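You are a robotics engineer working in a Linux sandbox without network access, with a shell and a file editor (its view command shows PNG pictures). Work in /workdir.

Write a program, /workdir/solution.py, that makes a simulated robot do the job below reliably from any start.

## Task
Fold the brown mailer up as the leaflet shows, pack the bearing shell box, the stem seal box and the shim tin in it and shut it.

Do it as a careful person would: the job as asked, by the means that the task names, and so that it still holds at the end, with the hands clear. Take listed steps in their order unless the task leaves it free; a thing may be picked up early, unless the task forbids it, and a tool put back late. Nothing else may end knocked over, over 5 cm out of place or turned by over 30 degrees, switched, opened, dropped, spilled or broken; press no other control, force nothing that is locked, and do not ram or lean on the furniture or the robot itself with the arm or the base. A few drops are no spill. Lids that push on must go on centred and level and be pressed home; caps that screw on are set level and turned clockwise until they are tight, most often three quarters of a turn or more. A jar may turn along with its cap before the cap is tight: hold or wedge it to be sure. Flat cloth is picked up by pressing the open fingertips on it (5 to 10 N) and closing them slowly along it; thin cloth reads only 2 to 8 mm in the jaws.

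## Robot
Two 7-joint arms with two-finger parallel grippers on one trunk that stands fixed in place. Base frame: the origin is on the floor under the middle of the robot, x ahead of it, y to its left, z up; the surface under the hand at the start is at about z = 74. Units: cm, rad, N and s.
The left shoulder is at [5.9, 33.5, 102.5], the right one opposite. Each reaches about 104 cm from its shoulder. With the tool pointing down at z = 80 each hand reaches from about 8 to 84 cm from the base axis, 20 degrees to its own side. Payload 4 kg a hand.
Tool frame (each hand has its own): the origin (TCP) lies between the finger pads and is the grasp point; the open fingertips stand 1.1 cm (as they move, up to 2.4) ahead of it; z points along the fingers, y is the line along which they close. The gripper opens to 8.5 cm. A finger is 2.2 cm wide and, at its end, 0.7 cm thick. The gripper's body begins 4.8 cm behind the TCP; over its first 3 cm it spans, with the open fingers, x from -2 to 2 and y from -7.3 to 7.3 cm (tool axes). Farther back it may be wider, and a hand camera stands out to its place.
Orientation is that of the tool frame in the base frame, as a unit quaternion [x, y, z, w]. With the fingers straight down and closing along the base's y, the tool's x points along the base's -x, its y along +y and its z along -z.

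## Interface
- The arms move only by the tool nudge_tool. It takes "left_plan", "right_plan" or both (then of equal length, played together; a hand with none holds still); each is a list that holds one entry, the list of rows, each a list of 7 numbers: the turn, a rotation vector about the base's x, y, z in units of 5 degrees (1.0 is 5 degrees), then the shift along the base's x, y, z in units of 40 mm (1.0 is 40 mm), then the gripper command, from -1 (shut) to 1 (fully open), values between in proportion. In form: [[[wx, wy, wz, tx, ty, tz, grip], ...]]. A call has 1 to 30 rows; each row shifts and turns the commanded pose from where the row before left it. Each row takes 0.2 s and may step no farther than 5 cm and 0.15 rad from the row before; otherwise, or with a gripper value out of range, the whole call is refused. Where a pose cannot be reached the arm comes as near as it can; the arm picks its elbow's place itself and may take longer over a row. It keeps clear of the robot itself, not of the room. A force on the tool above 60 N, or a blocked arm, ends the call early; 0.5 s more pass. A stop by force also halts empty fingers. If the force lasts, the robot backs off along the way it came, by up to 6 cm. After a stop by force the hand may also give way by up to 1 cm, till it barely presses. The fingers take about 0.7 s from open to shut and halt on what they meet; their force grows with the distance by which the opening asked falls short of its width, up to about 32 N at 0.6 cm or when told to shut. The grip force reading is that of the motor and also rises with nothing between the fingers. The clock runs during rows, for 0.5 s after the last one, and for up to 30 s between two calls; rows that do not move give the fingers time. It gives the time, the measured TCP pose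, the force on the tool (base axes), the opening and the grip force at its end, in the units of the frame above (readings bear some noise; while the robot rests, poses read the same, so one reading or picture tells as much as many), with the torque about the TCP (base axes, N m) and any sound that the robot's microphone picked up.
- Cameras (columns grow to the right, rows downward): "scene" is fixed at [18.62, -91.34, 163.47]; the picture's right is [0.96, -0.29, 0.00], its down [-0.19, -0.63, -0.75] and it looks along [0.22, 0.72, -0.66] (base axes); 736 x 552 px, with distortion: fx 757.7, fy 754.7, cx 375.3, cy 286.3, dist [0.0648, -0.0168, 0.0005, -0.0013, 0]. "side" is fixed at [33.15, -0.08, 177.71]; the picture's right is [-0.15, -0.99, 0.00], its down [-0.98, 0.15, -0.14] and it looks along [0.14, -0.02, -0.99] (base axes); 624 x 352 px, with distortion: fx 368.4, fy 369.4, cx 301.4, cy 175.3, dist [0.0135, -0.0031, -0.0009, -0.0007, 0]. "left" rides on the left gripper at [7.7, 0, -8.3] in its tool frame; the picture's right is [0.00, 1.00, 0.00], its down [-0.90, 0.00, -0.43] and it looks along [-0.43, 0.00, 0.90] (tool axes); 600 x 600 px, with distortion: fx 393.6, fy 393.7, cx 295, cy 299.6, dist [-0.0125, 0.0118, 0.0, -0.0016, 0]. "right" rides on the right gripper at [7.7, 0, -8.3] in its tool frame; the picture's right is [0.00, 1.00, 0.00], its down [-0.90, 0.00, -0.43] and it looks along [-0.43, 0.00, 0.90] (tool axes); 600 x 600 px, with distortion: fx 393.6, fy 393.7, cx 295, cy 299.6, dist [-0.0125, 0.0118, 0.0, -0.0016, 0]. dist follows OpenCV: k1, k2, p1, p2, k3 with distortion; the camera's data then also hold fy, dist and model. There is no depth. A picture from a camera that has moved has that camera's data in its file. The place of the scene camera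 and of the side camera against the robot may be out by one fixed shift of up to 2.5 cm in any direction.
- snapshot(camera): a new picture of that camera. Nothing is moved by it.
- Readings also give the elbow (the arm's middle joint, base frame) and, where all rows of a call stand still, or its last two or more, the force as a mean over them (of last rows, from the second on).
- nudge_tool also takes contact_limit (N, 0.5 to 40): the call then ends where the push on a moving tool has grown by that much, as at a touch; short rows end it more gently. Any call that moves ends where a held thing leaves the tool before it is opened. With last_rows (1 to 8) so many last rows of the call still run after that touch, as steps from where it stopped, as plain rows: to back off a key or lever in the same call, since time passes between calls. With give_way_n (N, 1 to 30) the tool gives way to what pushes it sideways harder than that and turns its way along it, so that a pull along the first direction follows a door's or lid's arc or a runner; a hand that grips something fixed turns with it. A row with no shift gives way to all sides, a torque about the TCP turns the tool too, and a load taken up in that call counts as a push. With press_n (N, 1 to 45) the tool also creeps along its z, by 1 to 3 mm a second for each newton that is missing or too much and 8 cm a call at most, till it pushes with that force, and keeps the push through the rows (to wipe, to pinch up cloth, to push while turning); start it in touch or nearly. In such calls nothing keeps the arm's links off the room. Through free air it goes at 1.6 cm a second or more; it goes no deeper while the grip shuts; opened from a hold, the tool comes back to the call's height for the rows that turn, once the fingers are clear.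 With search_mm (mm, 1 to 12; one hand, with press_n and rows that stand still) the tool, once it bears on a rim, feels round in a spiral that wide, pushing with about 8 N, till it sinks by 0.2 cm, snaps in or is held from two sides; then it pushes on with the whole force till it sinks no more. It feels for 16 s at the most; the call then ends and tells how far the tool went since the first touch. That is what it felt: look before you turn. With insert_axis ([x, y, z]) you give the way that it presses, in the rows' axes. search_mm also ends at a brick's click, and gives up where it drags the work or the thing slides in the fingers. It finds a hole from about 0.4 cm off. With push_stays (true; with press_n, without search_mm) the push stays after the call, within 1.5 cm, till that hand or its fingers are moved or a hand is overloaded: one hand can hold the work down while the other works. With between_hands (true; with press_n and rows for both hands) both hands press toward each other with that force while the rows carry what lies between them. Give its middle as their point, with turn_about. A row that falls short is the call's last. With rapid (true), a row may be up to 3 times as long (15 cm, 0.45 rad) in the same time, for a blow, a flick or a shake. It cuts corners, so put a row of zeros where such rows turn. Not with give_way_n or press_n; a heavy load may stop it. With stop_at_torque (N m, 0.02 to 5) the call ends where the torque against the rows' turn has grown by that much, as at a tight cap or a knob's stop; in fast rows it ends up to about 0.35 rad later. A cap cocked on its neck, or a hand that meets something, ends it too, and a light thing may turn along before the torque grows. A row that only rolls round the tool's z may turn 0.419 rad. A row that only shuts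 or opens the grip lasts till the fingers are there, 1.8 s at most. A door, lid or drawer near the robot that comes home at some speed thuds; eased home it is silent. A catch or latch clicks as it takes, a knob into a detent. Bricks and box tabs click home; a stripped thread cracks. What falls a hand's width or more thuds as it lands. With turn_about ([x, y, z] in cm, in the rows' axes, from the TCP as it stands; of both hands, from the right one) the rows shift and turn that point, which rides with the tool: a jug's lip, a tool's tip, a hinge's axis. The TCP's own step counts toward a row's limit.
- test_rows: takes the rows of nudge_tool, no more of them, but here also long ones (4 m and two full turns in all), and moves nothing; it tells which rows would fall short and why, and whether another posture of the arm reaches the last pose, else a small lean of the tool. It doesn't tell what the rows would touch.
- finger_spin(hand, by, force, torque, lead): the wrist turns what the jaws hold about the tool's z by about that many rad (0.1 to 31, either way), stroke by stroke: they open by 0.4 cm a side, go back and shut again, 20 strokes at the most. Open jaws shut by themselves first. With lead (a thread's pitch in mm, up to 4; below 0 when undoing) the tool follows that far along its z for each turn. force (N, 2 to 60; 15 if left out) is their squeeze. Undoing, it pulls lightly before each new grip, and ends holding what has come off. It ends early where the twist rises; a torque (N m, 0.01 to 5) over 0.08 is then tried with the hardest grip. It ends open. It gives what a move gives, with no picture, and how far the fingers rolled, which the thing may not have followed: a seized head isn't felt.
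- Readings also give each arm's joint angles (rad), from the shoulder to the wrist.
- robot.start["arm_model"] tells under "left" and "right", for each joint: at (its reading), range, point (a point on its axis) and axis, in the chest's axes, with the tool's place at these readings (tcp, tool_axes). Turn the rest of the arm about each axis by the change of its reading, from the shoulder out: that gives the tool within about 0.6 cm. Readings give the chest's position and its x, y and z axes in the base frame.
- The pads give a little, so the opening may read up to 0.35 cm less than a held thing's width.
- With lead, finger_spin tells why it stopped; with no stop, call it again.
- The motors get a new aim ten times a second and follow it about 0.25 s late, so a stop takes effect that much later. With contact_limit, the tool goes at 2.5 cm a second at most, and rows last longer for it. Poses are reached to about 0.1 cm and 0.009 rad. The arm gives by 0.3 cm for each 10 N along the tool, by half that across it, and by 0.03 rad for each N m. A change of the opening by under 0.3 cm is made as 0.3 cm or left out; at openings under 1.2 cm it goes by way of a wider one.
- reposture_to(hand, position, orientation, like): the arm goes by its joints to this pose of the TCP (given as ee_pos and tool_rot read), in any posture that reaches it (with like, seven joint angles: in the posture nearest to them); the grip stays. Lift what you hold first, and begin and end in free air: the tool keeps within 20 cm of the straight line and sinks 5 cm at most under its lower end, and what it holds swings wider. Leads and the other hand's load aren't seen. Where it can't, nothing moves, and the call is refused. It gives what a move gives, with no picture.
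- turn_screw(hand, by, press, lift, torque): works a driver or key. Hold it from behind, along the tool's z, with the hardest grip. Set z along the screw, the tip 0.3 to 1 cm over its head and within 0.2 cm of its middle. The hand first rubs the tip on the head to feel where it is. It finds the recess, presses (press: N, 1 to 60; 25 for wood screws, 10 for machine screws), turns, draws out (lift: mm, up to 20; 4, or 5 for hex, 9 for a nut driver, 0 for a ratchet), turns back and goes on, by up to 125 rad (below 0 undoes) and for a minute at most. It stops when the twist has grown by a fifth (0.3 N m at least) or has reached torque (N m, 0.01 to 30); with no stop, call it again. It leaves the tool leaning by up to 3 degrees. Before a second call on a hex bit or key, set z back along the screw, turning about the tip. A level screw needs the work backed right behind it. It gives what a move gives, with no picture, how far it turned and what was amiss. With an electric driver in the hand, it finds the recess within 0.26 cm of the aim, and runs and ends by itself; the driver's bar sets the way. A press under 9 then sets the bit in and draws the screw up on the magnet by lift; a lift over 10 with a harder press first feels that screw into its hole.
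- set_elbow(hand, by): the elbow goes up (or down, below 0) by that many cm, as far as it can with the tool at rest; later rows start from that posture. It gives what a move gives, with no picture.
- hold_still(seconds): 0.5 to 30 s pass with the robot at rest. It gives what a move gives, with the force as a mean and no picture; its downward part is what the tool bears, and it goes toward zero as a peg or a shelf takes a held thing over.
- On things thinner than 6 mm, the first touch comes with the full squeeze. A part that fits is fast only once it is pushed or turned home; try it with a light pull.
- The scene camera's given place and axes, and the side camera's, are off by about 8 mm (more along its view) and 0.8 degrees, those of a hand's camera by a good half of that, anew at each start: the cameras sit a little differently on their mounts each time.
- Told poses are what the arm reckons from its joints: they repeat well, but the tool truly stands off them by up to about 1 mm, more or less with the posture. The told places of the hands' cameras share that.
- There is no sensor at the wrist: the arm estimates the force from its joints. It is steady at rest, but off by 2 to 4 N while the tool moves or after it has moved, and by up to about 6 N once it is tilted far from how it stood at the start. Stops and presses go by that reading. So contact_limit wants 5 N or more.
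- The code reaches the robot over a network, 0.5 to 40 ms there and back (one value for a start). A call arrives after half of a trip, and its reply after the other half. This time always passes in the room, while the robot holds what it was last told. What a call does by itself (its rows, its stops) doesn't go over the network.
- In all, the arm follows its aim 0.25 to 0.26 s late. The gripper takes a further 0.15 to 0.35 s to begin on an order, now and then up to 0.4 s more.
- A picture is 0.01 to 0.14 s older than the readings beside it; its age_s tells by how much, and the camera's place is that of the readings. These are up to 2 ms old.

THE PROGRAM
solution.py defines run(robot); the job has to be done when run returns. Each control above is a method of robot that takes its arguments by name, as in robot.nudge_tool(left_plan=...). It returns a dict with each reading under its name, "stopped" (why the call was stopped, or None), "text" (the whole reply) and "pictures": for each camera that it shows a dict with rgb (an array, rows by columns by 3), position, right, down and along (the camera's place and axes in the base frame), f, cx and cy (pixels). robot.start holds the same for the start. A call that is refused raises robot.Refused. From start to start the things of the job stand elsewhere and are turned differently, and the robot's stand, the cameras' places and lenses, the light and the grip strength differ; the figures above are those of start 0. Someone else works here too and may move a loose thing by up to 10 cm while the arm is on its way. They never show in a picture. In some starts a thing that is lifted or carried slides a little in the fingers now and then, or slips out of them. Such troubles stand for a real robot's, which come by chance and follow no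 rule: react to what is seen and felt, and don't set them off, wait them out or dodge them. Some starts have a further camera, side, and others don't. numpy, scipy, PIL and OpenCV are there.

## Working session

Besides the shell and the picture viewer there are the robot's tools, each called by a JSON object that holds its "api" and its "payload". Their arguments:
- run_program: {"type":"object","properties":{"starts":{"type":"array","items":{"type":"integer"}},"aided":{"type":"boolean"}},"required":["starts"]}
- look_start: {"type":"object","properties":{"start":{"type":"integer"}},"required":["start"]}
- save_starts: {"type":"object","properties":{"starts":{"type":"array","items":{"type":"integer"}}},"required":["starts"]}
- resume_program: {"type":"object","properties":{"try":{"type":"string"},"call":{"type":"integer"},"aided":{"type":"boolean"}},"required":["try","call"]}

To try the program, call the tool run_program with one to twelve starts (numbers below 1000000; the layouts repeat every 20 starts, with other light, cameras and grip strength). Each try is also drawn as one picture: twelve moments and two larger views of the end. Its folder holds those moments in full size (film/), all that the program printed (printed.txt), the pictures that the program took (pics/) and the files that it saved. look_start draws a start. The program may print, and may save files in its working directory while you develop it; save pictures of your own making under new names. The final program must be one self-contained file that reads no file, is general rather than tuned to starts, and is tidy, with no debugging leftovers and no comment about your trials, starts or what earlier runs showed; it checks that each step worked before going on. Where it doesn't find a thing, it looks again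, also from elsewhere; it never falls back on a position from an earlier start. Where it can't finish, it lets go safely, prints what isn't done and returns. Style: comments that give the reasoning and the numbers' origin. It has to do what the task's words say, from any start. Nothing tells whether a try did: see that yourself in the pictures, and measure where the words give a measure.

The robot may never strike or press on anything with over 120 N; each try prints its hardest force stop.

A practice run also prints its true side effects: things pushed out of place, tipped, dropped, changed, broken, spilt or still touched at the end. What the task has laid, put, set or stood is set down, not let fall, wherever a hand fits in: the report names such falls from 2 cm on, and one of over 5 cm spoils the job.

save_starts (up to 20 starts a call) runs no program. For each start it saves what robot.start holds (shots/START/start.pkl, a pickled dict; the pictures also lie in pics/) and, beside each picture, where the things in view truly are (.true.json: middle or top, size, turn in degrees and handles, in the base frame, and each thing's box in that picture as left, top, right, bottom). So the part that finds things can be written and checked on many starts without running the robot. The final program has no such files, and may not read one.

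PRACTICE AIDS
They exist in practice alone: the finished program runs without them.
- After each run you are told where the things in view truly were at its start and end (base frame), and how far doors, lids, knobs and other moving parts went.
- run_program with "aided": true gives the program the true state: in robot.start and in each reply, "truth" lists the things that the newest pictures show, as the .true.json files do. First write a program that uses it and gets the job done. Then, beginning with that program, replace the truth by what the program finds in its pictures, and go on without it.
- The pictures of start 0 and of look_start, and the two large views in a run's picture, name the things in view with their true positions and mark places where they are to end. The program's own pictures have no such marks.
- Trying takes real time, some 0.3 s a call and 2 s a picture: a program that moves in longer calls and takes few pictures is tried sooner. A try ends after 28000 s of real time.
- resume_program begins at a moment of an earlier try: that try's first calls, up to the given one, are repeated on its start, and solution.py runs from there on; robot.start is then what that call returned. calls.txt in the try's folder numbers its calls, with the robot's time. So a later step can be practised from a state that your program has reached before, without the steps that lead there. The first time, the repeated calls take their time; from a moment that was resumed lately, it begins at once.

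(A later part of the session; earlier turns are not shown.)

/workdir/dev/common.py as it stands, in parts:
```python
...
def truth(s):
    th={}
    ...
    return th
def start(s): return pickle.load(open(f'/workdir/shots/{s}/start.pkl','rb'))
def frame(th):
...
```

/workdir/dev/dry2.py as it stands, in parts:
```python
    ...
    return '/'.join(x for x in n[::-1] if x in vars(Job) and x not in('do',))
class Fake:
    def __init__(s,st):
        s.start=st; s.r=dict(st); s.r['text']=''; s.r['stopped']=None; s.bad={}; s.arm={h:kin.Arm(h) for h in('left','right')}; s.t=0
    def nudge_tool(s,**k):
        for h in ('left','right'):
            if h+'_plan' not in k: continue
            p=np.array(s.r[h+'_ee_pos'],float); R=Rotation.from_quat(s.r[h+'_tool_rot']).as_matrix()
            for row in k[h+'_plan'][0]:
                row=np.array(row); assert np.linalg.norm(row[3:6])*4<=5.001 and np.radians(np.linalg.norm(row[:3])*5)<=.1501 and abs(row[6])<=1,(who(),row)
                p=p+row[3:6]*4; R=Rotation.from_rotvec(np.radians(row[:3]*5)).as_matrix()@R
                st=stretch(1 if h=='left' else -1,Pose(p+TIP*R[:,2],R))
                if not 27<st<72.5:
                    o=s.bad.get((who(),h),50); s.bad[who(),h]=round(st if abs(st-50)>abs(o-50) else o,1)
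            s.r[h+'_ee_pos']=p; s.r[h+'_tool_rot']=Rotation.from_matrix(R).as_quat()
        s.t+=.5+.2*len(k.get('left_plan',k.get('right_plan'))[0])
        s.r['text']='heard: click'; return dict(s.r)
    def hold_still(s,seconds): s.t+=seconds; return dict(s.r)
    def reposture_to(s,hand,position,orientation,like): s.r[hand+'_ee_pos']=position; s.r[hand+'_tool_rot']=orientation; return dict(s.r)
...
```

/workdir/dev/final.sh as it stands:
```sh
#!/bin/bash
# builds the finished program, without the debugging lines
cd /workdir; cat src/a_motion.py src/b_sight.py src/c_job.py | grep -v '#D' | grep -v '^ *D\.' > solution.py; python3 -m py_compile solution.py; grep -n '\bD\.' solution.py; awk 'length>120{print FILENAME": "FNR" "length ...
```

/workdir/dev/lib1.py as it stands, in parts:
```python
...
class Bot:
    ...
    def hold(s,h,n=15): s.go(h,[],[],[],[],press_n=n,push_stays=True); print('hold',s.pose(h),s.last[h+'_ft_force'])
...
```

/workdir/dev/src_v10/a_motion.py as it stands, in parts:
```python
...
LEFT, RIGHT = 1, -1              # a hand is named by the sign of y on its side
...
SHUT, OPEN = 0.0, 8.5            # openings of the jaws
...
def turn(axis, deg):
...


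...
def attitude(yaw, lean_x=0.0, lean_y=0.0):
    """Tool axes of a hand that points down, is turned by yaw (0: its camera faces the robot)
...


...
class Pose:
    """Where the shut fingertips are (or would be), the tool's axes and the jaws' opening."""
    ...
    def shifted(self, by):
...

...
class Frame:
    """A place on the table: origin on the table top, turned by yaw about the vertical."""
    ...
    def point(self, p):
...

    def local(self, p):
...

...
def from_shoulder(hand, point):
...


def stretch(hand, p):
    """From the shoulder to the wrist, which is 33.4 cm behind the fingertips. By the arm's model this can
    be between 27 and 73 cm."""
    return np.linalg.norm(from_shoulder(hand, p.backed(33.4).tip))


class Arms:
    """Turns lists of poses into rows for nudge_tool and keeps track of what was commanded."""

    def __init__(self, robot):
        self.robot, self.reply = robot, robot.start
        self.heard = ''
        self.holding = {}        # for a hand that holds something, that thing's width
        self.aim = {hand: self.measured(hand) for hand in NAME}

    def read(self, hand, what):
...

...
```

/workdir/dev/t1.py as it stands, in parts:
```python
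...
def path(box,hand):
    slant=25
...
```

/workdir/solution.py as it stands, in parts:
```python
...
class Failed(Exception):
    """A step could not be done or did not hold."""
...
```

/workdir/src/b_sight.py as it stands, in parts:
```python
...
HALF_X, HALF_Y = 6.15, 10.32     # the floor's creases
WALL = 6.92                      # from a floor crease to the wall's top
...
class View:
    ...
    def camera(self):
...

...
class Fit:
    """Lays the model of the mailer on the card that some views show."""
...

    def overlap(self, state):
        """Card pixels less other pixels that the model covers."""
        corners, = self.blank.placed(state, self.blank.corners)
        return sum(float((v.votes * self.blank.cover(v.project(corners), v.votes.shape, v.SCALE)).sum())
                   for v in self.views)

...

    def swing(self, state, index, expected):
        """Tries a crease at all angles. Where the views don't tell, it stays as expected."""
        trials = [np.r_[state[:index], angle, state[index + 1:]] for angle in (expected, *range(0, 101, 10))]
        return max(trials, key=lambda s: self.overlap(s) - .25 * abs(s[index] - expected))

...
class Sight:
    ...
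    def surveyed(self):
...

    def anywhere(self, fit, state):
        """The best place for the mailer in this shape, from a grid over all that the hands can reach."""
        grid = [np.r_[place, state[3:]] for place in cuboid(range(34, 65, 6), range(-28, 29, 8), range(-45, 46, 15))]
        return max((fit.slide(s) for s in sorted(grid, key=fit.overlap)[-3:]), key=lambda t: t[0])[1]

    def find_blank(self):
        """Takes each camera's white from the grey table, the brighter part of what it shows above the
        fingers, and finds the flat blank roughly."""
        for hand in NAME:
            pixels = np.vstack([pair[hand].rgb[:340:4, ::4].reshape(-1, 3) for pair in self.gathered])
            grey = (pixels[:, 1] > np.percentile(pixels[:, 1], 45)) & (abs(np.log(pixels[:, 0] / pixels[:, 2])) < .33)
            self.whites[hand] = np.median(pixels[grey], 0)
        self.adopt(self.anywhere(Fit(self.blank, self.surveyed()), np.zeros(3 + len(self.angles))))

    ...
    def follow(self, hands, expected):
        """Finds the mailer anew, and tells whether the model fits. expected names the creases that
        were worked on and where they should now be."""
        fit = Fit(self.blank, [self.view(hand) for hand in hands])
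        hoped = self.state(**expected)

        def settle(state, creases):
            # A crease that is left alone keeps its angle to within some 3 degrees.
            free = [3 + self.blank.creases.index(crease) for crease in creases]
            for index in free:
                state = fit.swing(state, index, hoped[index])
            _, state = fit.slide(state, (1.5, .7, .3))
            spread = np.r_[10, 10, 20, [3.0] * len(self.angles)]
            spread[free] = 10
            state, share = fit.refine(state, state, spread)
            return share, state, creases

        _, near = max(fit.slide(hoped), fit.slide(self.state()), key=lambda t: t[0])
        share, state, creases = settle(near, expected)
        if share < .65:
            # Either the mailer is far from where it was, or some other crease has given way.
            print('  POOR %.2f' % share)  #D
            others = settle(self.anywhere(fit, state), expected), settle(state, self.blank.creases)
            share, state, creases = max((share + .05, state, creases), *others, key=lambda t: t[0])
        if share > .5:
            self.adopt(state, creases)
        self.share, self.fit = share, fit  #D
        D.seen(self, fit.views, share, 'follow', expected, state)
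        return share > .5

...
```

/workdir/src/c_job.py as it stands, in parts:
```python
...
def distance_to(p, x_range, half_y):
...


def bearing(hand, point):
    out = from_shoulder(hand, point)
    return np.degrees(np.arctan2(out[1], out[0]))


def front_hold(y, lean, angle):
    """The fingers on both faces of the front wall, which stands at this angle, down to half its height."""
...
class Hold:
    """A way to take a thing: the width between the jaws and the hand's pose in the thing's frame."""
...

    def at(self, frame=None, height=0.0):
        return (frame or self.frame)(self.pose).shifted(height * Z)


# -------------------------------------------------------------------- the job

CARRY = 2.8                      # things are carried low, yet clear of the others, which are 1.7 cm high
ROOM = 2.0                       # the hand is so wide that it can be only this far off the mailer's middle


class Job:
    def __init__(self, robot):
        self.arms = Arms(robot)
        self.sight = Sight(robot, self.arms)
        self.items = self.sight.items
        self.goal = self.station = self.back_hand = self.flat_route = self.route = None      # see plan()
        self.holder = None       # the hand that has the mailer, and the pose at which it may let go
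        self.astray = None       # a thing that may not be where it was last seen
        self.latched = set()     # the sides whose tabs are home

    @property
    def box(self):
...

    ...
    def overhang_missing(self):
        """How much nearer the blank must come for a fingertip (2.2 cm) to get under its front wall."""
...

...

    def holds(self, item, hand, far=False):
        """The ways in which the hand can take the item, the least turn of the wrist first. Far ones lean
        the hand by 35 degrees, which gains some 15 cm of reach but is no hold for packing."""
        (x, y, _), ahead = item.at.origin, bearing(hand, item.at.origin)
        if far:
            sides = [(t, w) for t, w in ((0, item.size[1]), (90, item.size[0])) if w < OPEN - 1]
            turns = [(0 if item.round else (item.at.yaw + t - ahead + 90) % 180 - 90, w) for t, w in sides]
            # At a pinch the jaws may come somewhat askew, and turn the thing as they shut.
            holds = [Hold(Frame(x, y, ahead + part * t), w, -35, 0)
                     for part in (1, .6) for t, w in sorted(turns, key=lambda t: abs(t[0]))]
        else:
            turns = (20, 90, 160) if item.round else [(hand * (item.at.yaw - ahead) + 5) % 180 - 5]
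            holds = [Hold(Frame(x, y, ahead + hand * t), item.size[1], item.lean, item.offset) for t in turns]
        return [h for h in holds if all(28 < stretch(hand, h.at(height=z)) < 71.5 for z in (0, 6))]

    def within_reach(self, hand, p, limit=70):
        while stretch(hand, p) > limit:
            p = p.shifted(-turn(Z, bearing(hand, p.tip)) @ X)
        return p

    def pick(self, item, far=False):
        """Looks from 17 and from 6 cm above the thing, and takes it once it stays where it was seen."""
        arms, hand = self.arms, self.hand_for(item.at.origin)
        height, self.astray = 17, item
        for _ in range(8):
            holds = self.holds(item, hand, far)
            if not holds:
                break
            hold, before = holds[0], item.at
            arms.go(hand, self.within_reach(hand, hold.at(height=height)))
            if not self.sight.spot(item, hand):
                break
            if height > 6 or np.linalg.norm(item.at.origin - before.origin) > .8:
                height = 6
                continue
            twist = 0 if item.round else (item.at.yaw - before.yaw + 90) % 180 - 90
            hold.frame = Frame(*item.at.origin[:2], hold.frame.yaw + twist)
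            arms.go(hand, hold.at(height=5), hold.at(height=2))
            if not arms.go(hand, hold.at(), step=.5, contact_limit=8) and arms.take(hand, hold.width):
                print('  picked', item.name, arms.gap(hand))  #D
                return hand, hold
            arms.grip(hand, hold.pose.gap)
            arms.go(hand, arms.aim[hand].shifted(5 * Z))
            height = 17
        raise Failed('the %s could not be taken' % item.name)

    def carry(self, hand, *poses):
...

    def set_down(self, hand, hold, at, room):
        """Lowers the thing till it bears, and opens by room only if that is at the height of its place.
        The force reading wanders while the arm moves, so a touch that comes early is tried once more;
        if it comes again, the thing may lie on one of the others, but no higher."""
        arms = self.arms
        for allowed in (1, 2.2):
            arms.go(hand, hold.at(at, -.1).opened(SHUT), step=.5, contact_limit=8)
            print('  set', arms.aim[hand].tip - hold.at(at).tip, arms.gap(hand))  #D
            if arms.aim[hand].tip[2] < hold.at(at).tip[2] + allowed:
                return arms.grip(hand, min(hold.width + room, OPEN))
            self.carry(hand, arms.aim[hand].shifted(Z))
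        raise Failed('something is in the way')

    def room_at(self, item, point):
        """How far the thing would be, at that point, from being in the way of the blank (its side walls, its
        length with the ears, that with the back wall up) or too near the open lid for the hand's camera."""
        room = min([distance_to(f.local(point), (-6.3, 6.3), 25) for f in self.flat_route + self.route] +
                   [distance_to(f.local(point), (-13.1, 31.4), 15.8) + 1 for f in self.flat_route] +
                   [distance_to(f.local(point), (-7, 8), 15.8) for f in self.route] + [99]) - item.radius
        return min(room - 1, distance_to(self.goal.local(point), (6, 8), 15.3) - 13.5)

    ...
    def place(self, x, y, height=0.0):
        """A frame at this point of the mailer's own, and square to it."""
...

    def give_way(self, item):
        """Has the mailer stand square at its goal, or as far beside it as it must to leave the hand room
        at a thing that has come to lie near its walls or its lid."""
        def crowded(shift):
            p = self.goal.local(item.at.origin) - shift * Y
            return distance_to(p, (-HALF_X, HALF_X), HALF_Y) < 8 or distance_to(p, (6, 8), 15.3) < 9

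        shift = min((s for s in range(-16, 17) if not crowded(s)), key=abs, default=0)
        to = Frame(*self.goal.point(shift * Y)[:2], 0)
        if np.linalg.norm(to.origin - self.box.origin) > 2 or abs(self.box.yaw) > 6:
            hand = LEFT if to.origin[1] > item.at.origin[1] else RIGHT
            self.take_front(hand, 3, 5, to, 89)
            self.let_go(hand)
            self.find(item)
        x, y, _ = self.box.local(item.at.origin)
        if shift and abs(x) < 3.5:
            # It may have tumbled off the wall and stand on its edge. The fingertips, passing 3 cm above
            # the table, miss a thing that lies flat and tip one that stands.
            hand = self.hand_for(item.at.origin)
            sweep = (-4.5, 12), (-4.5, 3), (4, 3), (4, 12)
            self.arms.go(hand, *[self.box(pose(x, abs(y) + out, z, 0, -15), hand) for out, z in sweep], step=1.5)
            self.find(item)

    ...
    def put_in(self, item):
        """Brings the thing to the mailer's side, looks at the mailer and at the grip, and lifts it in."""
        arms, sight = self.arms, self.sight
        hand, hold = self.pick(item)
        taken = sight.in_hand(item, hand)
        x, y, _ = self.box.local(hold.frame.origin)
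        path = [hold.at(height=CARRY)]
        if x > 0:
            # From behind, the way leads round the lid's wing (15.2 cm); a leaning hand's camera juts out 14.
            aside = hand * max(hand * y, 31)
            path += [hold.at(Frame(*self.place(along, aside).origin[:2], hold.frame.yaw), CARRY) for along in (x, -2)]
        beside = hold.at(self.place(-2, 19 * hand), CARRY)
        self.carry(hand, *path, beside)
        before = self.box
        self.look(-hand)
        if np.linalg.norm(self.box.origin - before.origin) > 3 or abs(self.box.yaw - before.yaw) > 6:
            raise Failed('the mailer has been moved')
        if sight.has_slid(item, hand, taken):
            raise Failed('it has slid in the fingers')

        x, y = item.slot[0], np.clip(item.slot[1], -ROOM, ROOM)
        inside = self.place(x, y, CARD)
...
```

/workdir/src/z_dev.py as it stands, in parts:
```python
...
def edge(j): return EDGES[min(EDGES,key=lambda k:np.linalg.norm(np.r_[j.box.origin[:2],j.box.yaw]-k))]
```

```bash
cd /workdir && python3 - <<'E'
import re
p='src/c_job.py'; s=open(p).read()

# reach helpers become plain functions
a=s.index("    def holds(self, item, hand, far=False):"); b=s.index("    def pick(self, item, far=False):")
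s=s[:a]+s[b:]
s=s.replace("self.holds(","holds_on(").replace("self.within_reach(","within_reach(")
s=s.replace('''def bearing(hand, point):
    out = from_shoulder(hand, point)
    return np.degrees(np.arctan2(out[1], out[0]))
''','''def room_at_lid(p):
    """How far a thing at p, in the mailer's frame, is from being too near the open lid and its wings:
    the camera of a hand that leans juts out by 13.5 cm."""
    return distance_to(p, (6, 8), 15.3) - 13.5
''')
s=s.replace('''    def at(self, frame=None, height=0.0):
        return (frame or self.frame)(self.pose).shifted(height * Z)
''','''    def at(self, frame=None, height=0.0):
        return (frame or self.frame)(self.pose).shifted(height * Z)


def holds_on(item, hand, far=False):
    """The ways in which the hand can take the item, the least turn of the wrist first. Far ones lean
    the hand by 35 degrees, which gains some 15 cm of reach but is no hold for packing."""
    (x, y, _), ahead = item.at.origin, bearing(hand, item.at.origin)
    if far:
        sides = [(t, w) for t, w in ((0, item.size[1]), (90, item.size[0])) if w < OPEN - 1]
        turns = [(0 if item.round else (item.at.yaw + t - ahead + 90) % 180 - 90, w) for t, w in sides]
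        # At a pinch the jaws may come somewhat askew, and turn the thing as they shut.
        holds = [Hold(Frame(x, y, ahead + part * t), w, -35, 0)
                 for part in (1, .6) for t, w in sorted(turns, key=lambda t: abs(t[0]))]
    else:
        # The wrist is wound to turn inwards only. Turned right round, the hand leans away from the robot,
        # which serves for a thing that lies very near.
        turns = (20, 90, 160) if item.round else np.arange((hand * (item.at.yaw - ahead) + 5) % 180 - 5, 265, 180)
        holds = [Hold(Frame(x, y, ahead + hand * t), item.size[1], item.lean, item.offset) for t in turns]
    return [h for h in holds if all(28 < stretch(hand, h.at(height=z)) < 71.5 for z in (0, 6))]
''')
s=s.replace("        return min(room - 1, distance_to(self.goal.local(point), (6, 8), 15.3) - 13.5)","        return min(room - 1, room_at_lid(self.goal.local(point)))")
s=s.replace("length with the ears, that with the back wall up) or too near the open lid for the hand's camera.","length with the ears, that with the back wall up) or too near the open lid.")
a=s.index("        def crowded(shift):"); b=s.index("        to = Frame(*self.goal.point(shift * Y)[:2], 0)")
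s=s[:a]+"""        p = self.goal.local(item.at.origin)
        shift = min((s for s in range(-18, 19) if room_at_lid(p - s * Y) > 0), key=abs, default=0)
"""+s[b:]
s=s.replace("at a thing that has come to lie near its walls or its lid.","at a thing that has come to lie near it.")
s=s.replace("if shift and abs(x) < 3.5:","if abs(shift) > 6 and abs(x) < 3.5:")
a=s.index("        path = [hold.at(height=CARRY)]"); b=s.index("        before = self.box\n")
s=s[:a]+"""        # The hand passes the lid's wing, and turns, where its camera keeps 2 cm off that: 31 cm out.
        aside = hand * max(hand * y, 31)
        out = Frame(*self.place(x, aside).origin[:2], hold.frame.yaw)
        *path, beside = [hold.at(f, CARRY) for f in (hold.frame, out, self.place(-2, aside), self.place(-2, 19 * hand))]
        self.carry(hand, *path, beside)
"""+s[b:]
open(p,'w').write(s)

p='src/a_motion.py'; s=open(p).read()
s=s.replace('''def stretch(hand, p):''','''def bearing(hand, point):
    out = from_shoulder(hand, point)
    return np.degrees(np.arctan2(out[1], out[0]))


def stretch(hand, p):''')
s=s.replace('''class Arms:''','''def within_reach(hand, p, limit=70):
    """A pose in free air, drawn towards the shoulder if the arm would have to stretch farther than limit."""
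    while stretch(hand, p) > limit:
        p = p.shifted(-turn(Z, bearing(hand, p.tip)) @ X)
    return p


class Arms:''')
open(p,'w').write(s)

p='src/b_sight.py'; s=open(p).read()
a=s.index("    def anywhere(self, fit, state):"); b=s.index("    def find_blank(self):")
blk=s[a:b]; s=s[:a]+s[b:]
blk=blk.replace("(self, fit, state)","(self, state)").replace("fit.","self.")
s=s.replace("    def swing(self, state, index, expected):",blk+"    def swing(self, state, index, expected):")
s=s.replace("self.anywhere(Fit(self.blank, self.surveyed()), np.zeros","Fit(self.blank, self.surveyed()).anywhere(np.zeros").replace("self.anywhere(fit, state)","fit.anywhere(state)")
open(p,'w').write(s)
E
dev/final.sh; grep -n "anywhere" solution.py; (python3 dev/dry2.py 0 75 2>&1 | grep -v '{} *$' | cut -c1-200 | tail -12) & (python3 dev/dry2.py 75 150 2>&1 | grep -v '{} *$' | cut -c1-200 | tail -12) & (python3 dev/dry2.py 150 225 2>&1 | grep -v '{} *$' | cut -c1-200 | tail -12) & (python3 dev/dry.py | grep -v '{} *$'); wait; python3 - <<'E'
import sys; sys.path.insert(0,'/workdir/dev')
import common, numpy as np
print({tuple(np.round(common.start(n)['chest position'],1)) for n in range(20)}, {common.truth(n)['brown mailer']['centre'][2] for n in range(20)})
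E
```

```text
1583 solution.py
473:    def anywhere(self, state):
668:        self.adopt(Fit(self.blank, self.surveyed()).anywhere(np.zeros(3 + len(self.angles))))
703:            others = settle(fit.anywhere(state), expected), settle(state, self.blank.creases)
89 e45 (62,1,-31) 70,-30 85,31 58,-32 st(-6,3) ['e>2', 't>2', 'h 4'] {('front_wall', 'left'): np.float64(72.7), ('shut_lid', 'left'): np.float64(72.8)}
FAIL 96 getting the stem seal box out of the way the stem seal box could not be taken
FAIL 96 packing the stem seal box the stem seal box could not be taken
132 e45 (62,1,29) 76,-28 82,37 83,-19 st(-6,-1) ['e 1', 't>4', 'h>3'] {('shut_lid', 'left'): np.float64(72.6)}
166 e45 (57,-0,-16) 55,-34 64,36 79,-31 st(-0,0) ['e 3', 't 6', 'h 5'] {('shut_lid', 'right'): np.float64(73.2)}
183 e45 (63,-1,-26) 72,-39 64,31 85,-49 st(-7,0) ['e 7', 't 1', 'h>19'] {('shut_lid', 'right'): np.float64(73.0)}
192 e45 (60,-24,-25) 75,-58 76,17 62,-55 st(-4,-3) ['e 1', 't 4', 'h 5'] {('survey', 'left'): np.float64(72.9)}
196 e30 (44,1,32) 51,-36 49,35 70,-20 st(2,-22) ['e 6', 't 3', 'h 4'] {('front_wall', 'right'): np.float64(25.4)}
219 e25 (38,4,36) 46,-30 65,37 32,-31 st(2,-32) ['e 1', 't 4', 'h 6'] {('front_wall', 'right'): np.float64(25.1)}
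2 e45 (58,4,-26) 65,-34 89,26 81,-30 st(-1,-0) ['e 6', 't>3', 'h>16'] {('front_wall', 'left'): np.float64(73.5)}
7 e45 (63,2,-16) 70,-23 72,40 94,-31 st(-7,0) ['e>2', 't>8', 'h>11'] {('front_wall', 'left'): np.float64(73.3)}
13 e45 (63,4,-14) 70,-26 84,35 90,-23 st(-6,-0) ['e>2', 't>2', 'h>11'] {('front_wall', 'left'): np.float64(72.6)}
{(np.float64(0.0), np.float64(-0.0), np.float64(102.5))} {74.1}
```

```bash
cd /workdir && sed -e "s/o=s.bad.get((who(),h),50); s.bad\[who(),h\]=round(st if abs(st-50)>abs(o-50) else o,1)/W=where(); o,c=s.bad.get((W,h),(50,0)); s.bad[W,h]=(float(round(st if abs(st-50)>abs(o-50) else o,1)),c+1)/" -e "s/^class Fake:/def where():\n    f=sys._getframe()\n    while f.f_code.co_name not in vars(Job): f=f.f_back\n    return who()+': '+src.split(chr(10))[f.f_lineno-1].strip()[:90]\nclass Fake:/" dev/dry2.py > dev/dry3.py; for n in 196 219 2 7 89 166 183 192; do python3 dev/dry3.py $n $((n+1)) | sed 's/ st(.*\] {/ {/' | cut -c1-420; done
```

```text
196 e30 (44,1,32) 51,-36 49,35 70,-20 {('front_wall: arms.go(hand, pushing(0, -.8).backed(14), pushing(0, -.8).backed(3.5))', 'right'): (25.4, 7), ('front_wall: if arms.go(hand, pushing(0, -.8), step=.5, contact_limit=8):', 'right'): (25.7, 7), ('front_wall: arms.go(hand, pushing(0, .3), step=.3)', 'right'): (26.6, 2)}
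219 e25 (38,4,36) 46,-30 65,37 32,-31 {('front_wall: arms.go(hand, pushing(0, -.8).backed(14), pushing(0, -.8).backed(3.5))', 'right'): (25.1, 7), ('front_wall: if arms.go(hand, pushing(0, -.8), step=.5, contact_limit=8):', 'right'): (25.4, 7), ('front_wall: arms.go(hand, pushing(0, .3), step=.3)', 'right'): (26.2, 4), ('front_wall: arms.go(hand, *[pushing(a, .3) for a in angles], pushing(148), step=.8)', 'right'): (
2 e45 (58,4,-26) 65,-34 89,26 81,-30 {('front_wall: arms.move({h: [arms.aim[h].backed(14)] for h in NAME})', 'left'): (73.5, 1)}
7 e45 (63,2,-16) 70,-23 72,40 94,-31 {('front_wall: arms.move({h: [arms.aim[h].backed(14)] for h in NAME})', 'left'): (73.3, 1)}
89 e45 (62,1,-31) 70,-30 85,31 58,-32 {('front_wall: arms.move({h: [arms.aim[h].backed(14)] for h in NAME})', 'left'): (72.7, 1), ('shut_lid: arms.go(hand, catching(wide, 2.8, 20, 7), catching(wide, 2.8, 0, 7), catching(wide, 2.8, 0', 'left'): (72.8, 1)}
166 e45 (57,-0,-16) 55,-34 64,36 79,-31 {('shut_lid: arms.go(hand, catching(wide, 2.8, 20, 7), catching(wide, 2.8, 0, 7), catching(wide, 2.8, 0', 'right'): (73.2, 1)}
183 e45 (63,-1,-26) 72,-39 64,31 85,-49 {('shut_lid: arms.go(hand, catching(wide, 2.8, 20, 7), catching(wide, 2.8, 0, 7), catching(wide, 2.8, 0', 'right'): (73.0, 1)}
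192 e45 (60,-24,-25) 75,-58 76,17 62,-55 {('survey: arms.move({hand: [middle(pose(0, 17, 22, 90), hand)] for hand in NAME})', 'left'): (72.9, 1)}
```

```bash
cd /workdir && python3 - <<'E'
p='src/c_job.py'; s=open(p).read()
s=s.replace('''        arms = self.arms
        hand = LEFT if self.box.origin[1] < 0 else RIGHT
        holder = -hand
        # The end of the wall that is nearer to the table's edge is lifted.
        end = 4 * np.sign(self.box.yaw)
        lean = -20
        axes = attitude(90, lean)
''','''        arms = self.arms
        # The end of the wall that is nearer to the table's edge is lifted.
        end, lean = 4 * np.sign(self.box.yaw), -20
        axes = attitude(90, lean)
        # The nearer arm holds, unless that leaves the other one too cramped at the table's edge.
        hand = LEFT if self.box.origin[1] < 0 else RIGHT
        hook = self.box(Pose((-HALF_X - WALL - 2, end, -2), axes)).shifted(-max(self.overhang_missing(), 0) * X)
        print('hook', stretch(hand, hook))  #D
        if stretch(hand, hook) < 27.5:
            hand = -hand
        holder = -hand
''')
open(p,'w').write(s)
E
sed "s/^src=\(.*\)$/src=\1.replace(\"(lambda *a,**k:0)('hook'\",\"print('hook'\")/" dev/dry.py > /tmp/dryh.py; python3 /tmp/dryh.py | grep hook | cut -c6-9 | tr '\n' ' '; echo; for n in 196 219; do python3 dev/dry3.py $n $((n+1)) | sed 's/ st(.*\] {/ {/' | cut -c1-420; done; for a in 225 300 375 450; do (python3 dev/dry3.py $a $((a+75)) 2>&1 | grep -v '{} *$' | sed 's/ st(.*\] {/ {/' | grep -v ', 1)}$' | cut -c1-330) & done; wait
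```

```text
39.0 44.3 46.0 40.9 57.9 40.6 40.7 32.3 40.9 33.7 51.7 52.6 57.2 44.3 38.9 32.3 32.4 39.4 49.4 48.0 
196 e30 (44,1,32) 51,-36 49,35 70,-20 {}
219 e25 (38,4,36) 46,-30 65,37 32,-31 {}
486 e30 (49,-23,21) 50,-55 73,13 73,-47 {('back_wall/take_front: if arms.go(hand, box(hold, hand), step=.5, contact_limit=10) or not arms.take(hand, CARD):', 'right'): (26.9, 6), ('back_wall/take_front: arms.go(hand, box(hold, hand), swing=3)', 'right'): (26.9, 1), ('back_wall: arms.go(holder, *[holding(tilt) for tilt in np.lins
505 e45 (61,-23,37) 74,-56 74,12 82,-45 {('survey: arms.move({hand: [middle(pose(0, 17, 22, 90), hand)] for hand in NAME})', 'left'): (73.4, 1), ('survey/clear: self.arms.move({hand: [self.rest(hand)] for hand in hands or NAME})', 'left'): (72.7, 1), ('front_wall: arms.go(hand, pushing(0, -.8).backed(14), pushing(0, -.8).backed(
FAIL 341 getting the stem seal box out of the way the stem seal box could not be taken
FAIL 341 packing the stem seal box the stem seal box could not be taken
370 e30 (47,-20,10) 43,-60 64,7 63,-58 {('back_wall/take_front: if arms.go(hand, box(hold, hand), step=.5, contact_limit=10) or not arms.take(hand, CARD):', 'right'): (26.9, 6), ('back_wall/take_front: arms.go(hand, box(hold, hand), swing=3)', 'right'): (26.9, 1), ('back_wall: arms.go(holder, *[holding(tilt) for tilt in np.linsp
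```

```bash
cd /workdir && python3 dev/dry.py | grep -v '{} *$'; dev/final.sh && rm -rf dev/src_v11 && cp -r src dev/src_v11 && a=$(grep -n "^def way(angle)" solution.py | cut -d: -f1) && sed -n "$((a-4)),$((a+16))p" solution.py && a=$(grep -n "^class Hold" solution.py | cut -d: -f1) && sed -n "$a,$((a+50))p" solution.py && a=$(grep -n "def give_way" solution.py | cut -d: -f1) && sed -n "$a,$((a+92))p" solution.py
```

```text
1586 solution.py


# -------------------------------------------------------------------- where the fingers meet the card

def way(angle):
    """The direction in the x-z plane at this angle above +x."""
    return vec(cos(angle), 0, sin(angle))


def distance_to(p, x_range, half_y):
    return np.hypot(max(x_range[0] - p[0], p[0] - x_range[1], 0), max(abs(p[1]) - half_y, 0))


def room_at_lid(p):
    """How far a thing at p, in the mailer's frame, is from being too near the open lid and its wings:
    the camera of a hand that leans juts out by 13.5 cm."""
    return distance_to(p, (6, 8), 15.3) - 13.5


def front_hold(y, lean, angle):
    """The fingers on both faces of the front wall, which stands at this angle, down to half its height."""
class Hold:
    """A way to take a thing: the width between the jaws and the hand's pose in the thing's frame."""

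    def __init__(self, frame, width, lean, offset):
        self.frame, self.width = frame, width
        # A hand that reaches far out leans so much that its tips' corners need 0.9 cm above the table.
        far = lean < -20
        self.pose = pose(-offset, 0, .9 if far else .35, 0, lean, gap=min(width + 2.4, OPEN))
        self.pose = self.pose.backed(-shortening(width) * far)

    def at(self, frame=None, height=0.0):
        return (frame or self.frame)(self.pose).shifted(height * Z)


def holds_on(item, hand, far=False):
    """The ways in which the hand can take the item, the least turn of the wrist first. Far ones lean
    the hand by 35 degrees, which gains some 15 cm of reach but is no hold for packing."""
    (x, y, _), ahead = item.at.origin, bearing(hand, item.at.origin)
    if far:
        sides = [(t, w) for t, w in ((0, item.size[1]), (90, item.size[0])) if w < OPEN - 1]
        turns = [(0 if item.round else (item.at.yaw + t - ahead + 90) % 180 - 90, w) for t, w in sides]
        # At a pinch the jaws may come somewhat askew, and turn the thing as they shut.
        holds = [Hold(Frame(x, y, ahead + part * t), w, -35, 0)
                 for part in (1, .6) for t, w in sorted(turns, key=lambda t: abs(t[0]))]
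    else:
        # The wrist is wound to turn inwards only. Turned right round, the hand leans away from the robot,
        # which serves for a thing that lies very near.
        turns = (20, 90, 160) if item.round else np.arange((hand * (item.at.yaw - ahead) + 5) % 180 - 5, 265, 180)
        holds = [Hold(Frame(x, y, ahead + hand * t), item.size[1], item.lean, item.offset) for t in turns]
    return [h for h in holds if all(28 < stretch(hand, h.at(height=z)) < 71.5 for z in (0, 6))]


# -------------------------------------------------------------------- the job

CARRY = 2.8                      # things are carried low, yet clear of the others, which are 1.7 cm high
ROOM = 2.0                       # the hand is so wide that it can be only this far off the mailer's middle


class Job:
    def __init__(self, robot):
        self.arms = Arms(robot)
        self.sight = Sight(robot, self.arms)
        self.items = self.sight.items
        self.goal = self.station = self.back_hand = self.flat_route = self.route = None      # see plan()
        self.holder = None       # the hand that has the mailer, and the pose at which it may let go
        self.astray = None       # a thing that may not be where it was last seen
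        self.latched = set()     # the sides whose tabs are home

    @property
    def box(self):
        return self.sight.box
    def give_way(self, item):
        """Has the mailer stand square at its goal, or as far beside it as it must to leave the hand room
        at a thing that has come to lie near it."""
        p = self.goal.local(item.at.origin)
        shift = min((s for s in range(-18, 19) if room_at_lid(p - s * Y) > 0), key=abs, default=0)
        to = Frame(*self.goal.point(shift * Y)[:2], 0)
        if np.linalg.norm(to.origin - self.box.origin) > 2 or abs(self.box.yaw) > 6:
            hand = LEFT if to.origin[1] > item.at.origin[1] else RIGHT
            self.take_front(hand, 3, 5, to, 89)
            self.let_go(hand)
            self.find(item)
        x, y, _ = self.box.local(item.at.origin)
        if abs(shift) > 6 and abs(x) < 3.5:
            # It may have tumbled off the wall and stand on its edge. The fingertips, passing 3 cm above
            # the table, miss a thing that lies flat and tip one that stands.
            hand = self.hand_for(item.at.origin)
            sweep = (-4.5, 12), (-4.5, 3), (4, 3), (4, 12)
            self.arms.go(hand, *[self.box(pose(x, abs(y) + out, z, 0, -15), hand) for out, z in sweep], step=1.5)
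            self.find(item)

    def pack(self, item):
        self.make_room(item)
        if not self.sight.inside(item.at.origin):
            self.give_way(item)
            self.put_in(item)
        if not self.sight.inside(item.at.origin):
            raise Failed('it is not in the mailer')
        x, y, _ = self.box.local(item.at.origin)
        if abs(item.slot[1]) > ROOM and 0 < y / item.slot[1] < .8:
            # It has slipped in short of its place, where it would leave no room for the others.
            self.push_aside(self.hand_for(item.at.origin), item, min(x, item.slot[0]), y - np.sign(y))

    def put_in(self, item):
        """Brings the thing to the mailer's side, looks at the mailer and at the grip, and lifts it in."""
        arms, sight = self.arms, self.sight
        hand, hold = self.pick(item)
        taken = sight.in_hand(item, hand)
        x, y, _ = self.box.local(hold.frame.origin)
        # The hand passes the lid's wing, and turns, where its camera keeps 2 cm off that: 31 cm out.
        aside = hand * max(hand * y, 31)
        out = Frame(*self.place(x, aside).origin[:2], hold.frame.yaw)
        *path, beside = [hold.at(f, CARRY) for f in (hold.frame, out, self.place(-2, aside), self.place(-2, 19 * hand))]
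        self.carry(hand, *path, beside)
        before = self.box
        self.look(-hand)
        if np.linalg.norm(self.box.origin - before.origin) > 3 or abs(self.box.yaw - before.yaw) > 6:
            raise Failed('the mailer has been moved')
        if sight.has_slid(item, hand, taken):
            raise Failed('it has slid in the fingers')

        x, y = item.slot[0], np.clip(item.slot[1], -ROOM, ROOM)
        inside = self.place(x, y, CARD)
        over = hold.at(self.place(min(x, 0), 16 * hand), WALL + 2.6)
        try:
            self.carry(hand, over, hold.at(inside, WALL + 2.3))
            self.set_down(hand, hold, inside, .6)
        except Failed:
            if hand in arms.holding:
                self.carry(hand, arms.aim[hand].shifted((over.tip - arms.aim[hand].tip) * Z), over, beside)
            raise
        if abs(item.slot[1]) > ROOM:
            self.push_aside(hand, item, x, y + .7 * np.sign(y))
        else:
            self.leave(hand, item, x, y)

    def push_aside(self, hand, item, x, start):
        """Slides the thing from y = start to its slot with the inner finger. The wrist leans towards the
        middle by 20 degrees, which lifts the outer finger over the thing and keeps the hand off the wall."""
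        arms, y, out = self.arms, item.slot[1], np.sign(item.slot[1])

        def pushing(to, gap):
            p = pose(x, to - out * item.size[1] / 2, 1, 0, item.lean, 0, gap)
            p = p.turned(p.tip, p.axes[:, 0], -20 * out)
            return self.box(p.shifted(out * gap / 2 * p.axes[:, 1]).backed(-shortening(gap)))

        first = pushing(start, item.size[1] + .7)
        if arms.aim[hand].tip[2] < TABLE + WALL:
            arms.go(hand, first, step=.5, swing=3)
        else:
            arms.go(hand, first.backed(12), first.backed(7))
            if arms.go(hand, first, step=.5, contact_limit=8):
                return self.leave(hand, item, x, start)
        arms.go(hand, pushing(y, 4), pushing(y - .4 * out, 4), step=.4)
        self.leave(hand, item, x, y)

    def leave(self, hand, item, x, y):
        """Lifts the hand out of the mailer, and looks whether the thing lies at that point of it."""
        self.arms.go(hand, self.arms.aim[hand].shifted(10 * Z))
        item.at = self.place(x, y, CARD)
        seen = self.sight.spot(item, hand)
        self.look()
        if not seen:
            self.find(item)
```

```bash
cd /workdir && python3 - <<'E'
p='src/c_job.py'; s=open(p).read()
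s=s.replace('''            if height > 6 or np.linalg.norm(item.at.origin - before.origin) > .8:
''','''            moved = np.linalg.norm(item.at.origin - before.origin)
            if self.latched and moved > 3 and room_at_lid(self.box.local(item.at.origin)) < 0:
                raise Failed('the %s has been moved too near the mailer' % item.name)
            if height > 6 or moved > .8:
''')
s=s.replace('''        *path, beside = [hold.at(f, CARRY) for f in (hold.frame, out, self.place(-2, aside), self.place(-2, 19 * hand))]
        self.carry(hand, *path, beside)
''','''        beside = hold.at(self.place(-2, 19 * hand), CARRY)
        self.carry(hand, *[hold.at(frame, CARRY) for frame in (hold.frame, out, self.place(-2, aside))], beside)
''')
open(p,'w').write(s)
E
python3 dev/dry.py | grep -v '{} *$'; dev/final.sh && rm -rf dev/src_v11 && cp -r src dev/src_v11; md5sum solution.py
```

```text
1589 solution.py
ba741f48befcf30d9876845da66a7318  solution.py
```

{"api": "run_program", "payload": {"starts": [302,303,305,306,307,308,309,311,313,316]}}

```text
start 302: the program ran to its end; ended at 769 s after 377 calls; force stops 0; side effects: none; picture: runs/092_start302/film.png
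truly, at the start (base frame, cm): brown mailer middle [49.2, -10.5, 74.1], turned -81.0 degrees; bearing shell box middle [50.4, -41.5, 74.8], turned 157.0 degrees; brown mailer inside top [49.6, -10.4, 74.3], turned -81.0 degrees; stem seal box middle [68.1, 28.2, 74.8], turned -54.0 degrees; shim tin middle [65.2, -44.8, 74.8], turned -134.0 degrees; brown mailer right inner wall middle [52.3, -31.5, 74.1], turned to 0.0 degrees (shut 90.0, open 0.0); brown mailer left wall top middle [46.5, 6.9, 74.1], turned to 0.0 degrees (shut 90.0, open 0.0); brown mailer left outer wall middle [47.1, 3.2, 74.1], turned to 0.0 degrees (shut 90.0, open 0.0); brown mailer right wall top middle [51.8, -27.9, 74.1], turned to 0.0 degrees (shut 90.0, open 0.0); brown mailer left inner wall middle [46.0, 10.6, 74.1], turned to 0.0 degrees (shut 90.0, open 0.0); brown mailer left front ear middle [37.9, 0.7, 74.1], turned to -0.0 degrees (shut 90.0, open 0.0); brown mailer left back ear middle [56.6, 3.6, 74.1], turned to 0.0 degrees (shut 90.0, open 0.0); brown mailer right outer wall middle [51.2, -24.1, 74.1], turned to 0.0 degrees (shut 90.0, open 0.0); brown mailer right front ear middle [41.7, -24.5, 74.1], turned to -0.0 degrees (shut 90.0, open 0.0); brown mailer front wall middle [39.7, -11.9, 74.1], turned to 0.0 degrees (shut 90.0, open 0.0); brown mailer right back ear middle [60.4, -21.7, 74.1], turned to 0.0 degrees (shut 90.0, open 0.0)
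truly, at the end (base frame, cm): brown mailer middle [44.1, -7.9, 74.1], turned -88.0 degrees; bearing shell box middle [45.5, -13.7, 75.1], turned -177.0 degrees; brown mailer inside top [44.5, -7.9, 74.3], turned -88.0 degrees; stem seal box middle [46.2, -2.1, 75.1], turned -178.0 degrees; shim tin middle [42.1, -7.7, 75.1], turned -101.0 degrees; brown mailer left wall top middle [43.8, 2.1, 81.1], turned to 87.2 degrees (shut 90.0, open 0.0); brown mailer right wall top middle [44.4, -18.0, 81.0], turned to 91.3 degrees (shut 90.0, open 0.0); brown mailer right front ear middle [41.0, -18.1, 77.5], turned to 89.5 degrees (shut 90.0, open 0.0); brown mailer left front ear middle [40.4, 2.0, 77.5], turned to 89.5 degrees (shut 90.0, open 0.0); brown mailer left lid wing middle [43.8, 1.2, 78.5], turned to 90.5 degrees (shut 90.0, open 0.0); brown mailer right lid wing middle [44.3, -17.1, 78.5], turned to 90.9 degrees (shut 90.0, open 0.0); brown mailer left outer wall middle [43.8, 2.4, 77.6], turned to 89.6 degrees (shut 90.0, open 0.0); brown mailer right outer wall middle [44.4, -18.3, 77.6], turned to 89.6 degrees (shut 90.0, open 0.0); brown mailer left inner wall middle [43.8, 1.7, 77.7], turned to 92.2 degrees (shut 90.0, open 0.0); brown mailer right inner wall middle [44.4, -17.6, 77.6], turned to 88.1 degrees (shut 90.0, open 0.0); brown mailer left back ear middle [47.1, 2.2, 77.4], turned to 89.6 degrees (shut 90.0, open 0.0)
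truly, parts that move: brown mailer right inner wall turns from 90 (shut) to 0 (open) degrees: 0 at the start, 0 to 106.2 on the way, 88.1 at the end; brown mailer left wall top turns from 90 (shut) to 0 (open) degrees: 0 at the start, 0 to 97.5 on the way, 87.2 at the end; brown mailer left outer wall turns from 90 (shut) to 0 (open) degrees: 0 at the start, 0 to 90.4 on the way, 89.6 at the end; brown mailer right wall top turns from 90 (shut) to 0 (open) degrees: 0 at the start, 0 to 99.8 on the way, 91.3 at the end; brown mailer left inner wall turns from 90 (shut) to 0 (open) degrees: 0 at the start, 0 to 109.6 on the way, 92.2 at the end; brown mailer left front ear turns from 90 (shut) to 0 (open) degrees: -0 at the start, -9.1 to 147.5 on the way, 89.5 at the end; brown mailer left back ear turns from 90 (shut) to 0 (open) degrees: 0 at the start, -36 to 145.1 on the way, 89.6 at the end; brown mailer right outer wall turns from 90 (shut) to 0 (open) degrees: 0 at the start, 0 to 90.4 on the way, 89.6 at the end
While packing the stem seal box: the stem seal box could not be taken.
The mailer is folded, packed and shut.

start 303: the program ran to its end; ended at 788 s after 399 calls; force stops 0; side effects: none; picture: runs/092_start303/film.png
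truly, at the start (base frame, cm): brown mailer middle [37.4, 1.9, 74.1], turned -110.0 degrees; bearing shell box middle [55.0, -23.7, 74.8], turned 11.0 degrees; brown mailer inside top [37.8, 1.7, 74.3], turned -110.0 degrees; stem seal box middle [64.7, 39.5, 74.8], turned -2.0 degrees; shim tin middle [42.4, -31.3, 74.8], turned -121.0 degrees; brown mailer right lid wing middle [51.3, -15.7, 74.1], turned to 0.0 degrees (shut 90.0, open 0.0); brown mailer right back ear middle [41.9, -13.3, 74.1], turned to 0.0 degrees (shut 90.0, open 0.0); brown mailer left outer wall middle [42.1, 14.8, 74.1], turned to 0.0 degrees (shut 90.0, open 0.0); brown mailer left wall top middle [43.4, 18.4, 74.1], turned to 0.0 degrees (shut 90.0, open 0.0); brown mailer left back ear middle [50.7, 10.6, 74.1], turned to 0.0 degrees (shut 90.0, open 0.0); brown mailer right inner wall middle [30.1, -18.1, 74.1], turned to 0.0 degrees (shut 90.0, open 0.0); brown mailer left inner wall middle [44.7, 21.9, 74.1], turned to 0.0 degrees (shut 90.0, open 0.0); brown mailer right wall top middle [31.4, -14.6, 74.1], turned to 0.0 degrees (shut 90.0, open 0.0); brown mailer left front ear middle [32.9, 17.1, 74.1], turned to -0.0 degrees (shut 90.0, open 0.0); brown mailer right outer wall middle [32.7, -11.1, 74.1], turned to 0.0 degrees (shut 90.0, open 0.0); brown mailer lid middle [55.3, -4.6, 74.1], turned to -0.0 degrees (shut 90.0, open 0.0)
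truly, at the end (base frame, cm): brown mailer middle [45.3, 1.8, 74.1], turned -90.0 degrees; bearing shell box middle [46.6, -4.2, 75.1], turned 3.0 degrees; brown mailer inside top [45.7, 1.8, 74.3], turned -90.0 degrees; stem seal box middle [47.5, 7.7, 75.1], turned 180.0 degrees; shim tin middle [43.3, 2.3, 75.1], turned -24.0 degrees; brown mailer right wall top middle [45.3, -8.2, 81.1], turned to 89.8 degrees (shut 90.0, open 0.0); brown mailer left wall top middle [45.3, 11.8, 81.0], turned to 90.8 degrees (shut 90.0, open 0.0); brown mailer right front ear middle [41.9, -8.2, 77.5], turned to 89.5 degrees (shut 90.0, open 0.0); brown mailer left front ear middle [41.8, 11.8, 77.5], turned to 89.5 degrees (shut 90.0, open 0.0); brown mailer right lid wing middle [45.3, -7.3, 78.4], turned to 91.0 degrees (shut 90.0, open 0.0); brown mailer left lid wing middle [45.3, 11.0, 78.4], turned to 90.3 degrees (shut 90.0, open 0.0); brown mailer right outer wall middle [45.3, -8.5, 77.6], turned to 89.6 degrees (shut 90.0, open 0.0); brown mailer left outer wall middle [45.3, 12.2, 77.6], turned to 89.6 degrees (shut 90.0, open 0.0); brown mailer right inner wall middle [45.3, -7.8, 77.7], turned to 89.6 degrees (shut 90.0, open 0.0); brown mailer left inner wall middle [45.3, 11.4, 77.6], turned to 88.6 degrees (shut 90.0, open 0.0); brown mailer right back ear middle [48.6, -8.2, 77.4], turned to 89.6 degrees (shut 90.0, open 0.0)
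truly, parts that move: brown mailer right lid wing turns from 90 (shut) to 0 (open) degrees: 0 at the start, 0 to 157.1 on the way, 91 at the end; brown mailer right back ear turns from 90 (shut) to 0 (open) degrees: 0 at the start, -17.7 to 148.5 on the way, 89.6 at the end; brown mailer left outer wall turns from 90 (shut) to 0 (open) degrees: 0 at the start, 0 to 90.4 on the way, 89.6 at the end; brown mailer left wall top turns from 90 (shut) to 0 (open) degrees: 0 at the start, 0 to 91.8 on the way, 90.8 at the end; brown mailer left back ear turns from 90 (shut) to 0 (open) degrees: 0 at the start, -34.9 to 144.8 on the way, 89.6 at the end; brown mailer right inner wall turns from 90 (shut) to 0 (open) degrees: 0 at the start, 0 to 106.6 on the way, 89.6 at the end; brown mailer left inner wall turns from 90 (shut) to 0 (open) degrees: 0 at the start, 0 to 106.2 on the way, 88.6 at the end; brown mailer right wall top turns from 90 (shut) to 0 (open) degrees: 0 at the start, 0 to 99.2 on the way, 89.8 at the end
While packing the shim tin: it has slid in the fingers.
The mailer is folded, packed and shut.

start 305: the program ran to its end; ended at 700 s after 331 calls; force stops 0; side effects: none; picture: runs/092_start305/film.png
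truly, at the start (base frame, cm): brown mailer middle [55.2, -2.6, 74.1], turned -99.0 degrees; bearing shell box middle [61.4, -41.8, 74.8], turned -100.0 degrees; brown mailer inside top [55.6, -2.6, 74.3], turned -99.0 degrees; stem seal box middle [66.6, 36.7, 74.8], turned -152.0 degrees; shim tin middle [64.7, -53.0, 74.8], turned 44.0 degrees; brown mailer left front ear middle [47.8, 11.5, 74.1], turned to -0.0 degrees (shut 90.0, open 0.0); brown mailer front wall middle [45.8, -1.1, 74.1], turned to 0.0 degrees (shut 90.0, open 0.0); brown mailer left outer wall middle [57.3, 11.1, 74.1], turned to 0.0 degrees (shut 90.0, open 0.0); brown mailer right inner wall middle [52.0, -23.6, 74.1], turned to 0.0 degrees (shut 90.0, open 0.0); brown mailer left wall top middle [57.9, 14.8, 74.1], turned to 0.0 degrees (shut 90.0, open 0.0); brown mailer right wall top middle [52.6, -20.0, 74.1], turned to 0.0 degrees (shut 90.0, open 0.0); brown mailer left inner wall middle [58.4, 18.5, 74.1], turned to 0.0 degrees (shut 90.0, open 0.0); brown mailer right outer wall middle [53.2, -16.2, 74.1], turned to 0.0 degrees (shut 90.0, open 0.0); brown mailer right front ear middle [44.0, -13.8, 74.1], turned to -0.0 degrees (shut 90.0, open 0.0); brown mailer left back ear middle [66.5, 8.6, 74.1], turned to 0.0 degrees (shut 90.0, open 0.0); brown mailer back wall middle [64.7, -4.0, 74.1], turned to -0.0 degrees (shut 90.0, open 0.0)
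truly, at the end (base frame, cm): brown mailer middle [47.9, -2.9, 74.1], turned -90.0 degrees; bearing shell box middle [48.8, -8.7, 75.1], turned 2.0 degrees; brown mailer inside top [48.3, -2.9, 74.3], turned -90.0 degrees; stem seal box middle [50.3, 2.8, 75.1], turned 180.0 degrees; shim tin middle [45.8, -2.2, 75.1], turned 83.0 degrees; brown mailer right wall top middle [47.9, -12.9, 81.1], turned to 89.9 degrees (shut 90.0, open 0.0); brown mailer left wall top middle [47.8, 7.2, 81.1], turned to 88.6 degrees (shut 90.0, open 0.0); brown mailer right front ear middle [44.5, -12.9, 77.5], turned to 89.5 degrees (shut 90.0, open 0.0); brown mailer left front ear middle [44.4, 7.1, 77.5], turned to 89.5 degrees (shut 90.0, open 0.0); brown mailer right lid wing middle [47.9, -11.9, 78.4], turned to 92.5 degrees (shut 90.0, open 0.0); brown mailer left lid wing middle [47.8, 6.4, 78.4], turned to 89.7 degrees (shut 90.0, open 0.0); brown mailer right outer wall middle [47.9, -13.2, 77.6], turned to 89.6 degrees (shut 90.0, open 0.0); brown mailer left outer wall middle [47.8, 7.5, 77.6], turned to 89.6 degrees (shut 90.0, open 0.0); brown mailer right inner wall middle [47.9, -12.5, 77.7], turned to 89.5 degrees (shut 90.0, open 0.0); brown mailer left inner wall middle [47.8, 6.8, 77.7], turned to 90.8 degrees (shut 90.0, open 0.0); brown mailer right back ear middle [51.3, -12.9, 77.4], turned to 89.6 degrees (shut 90.0, open 0.0)
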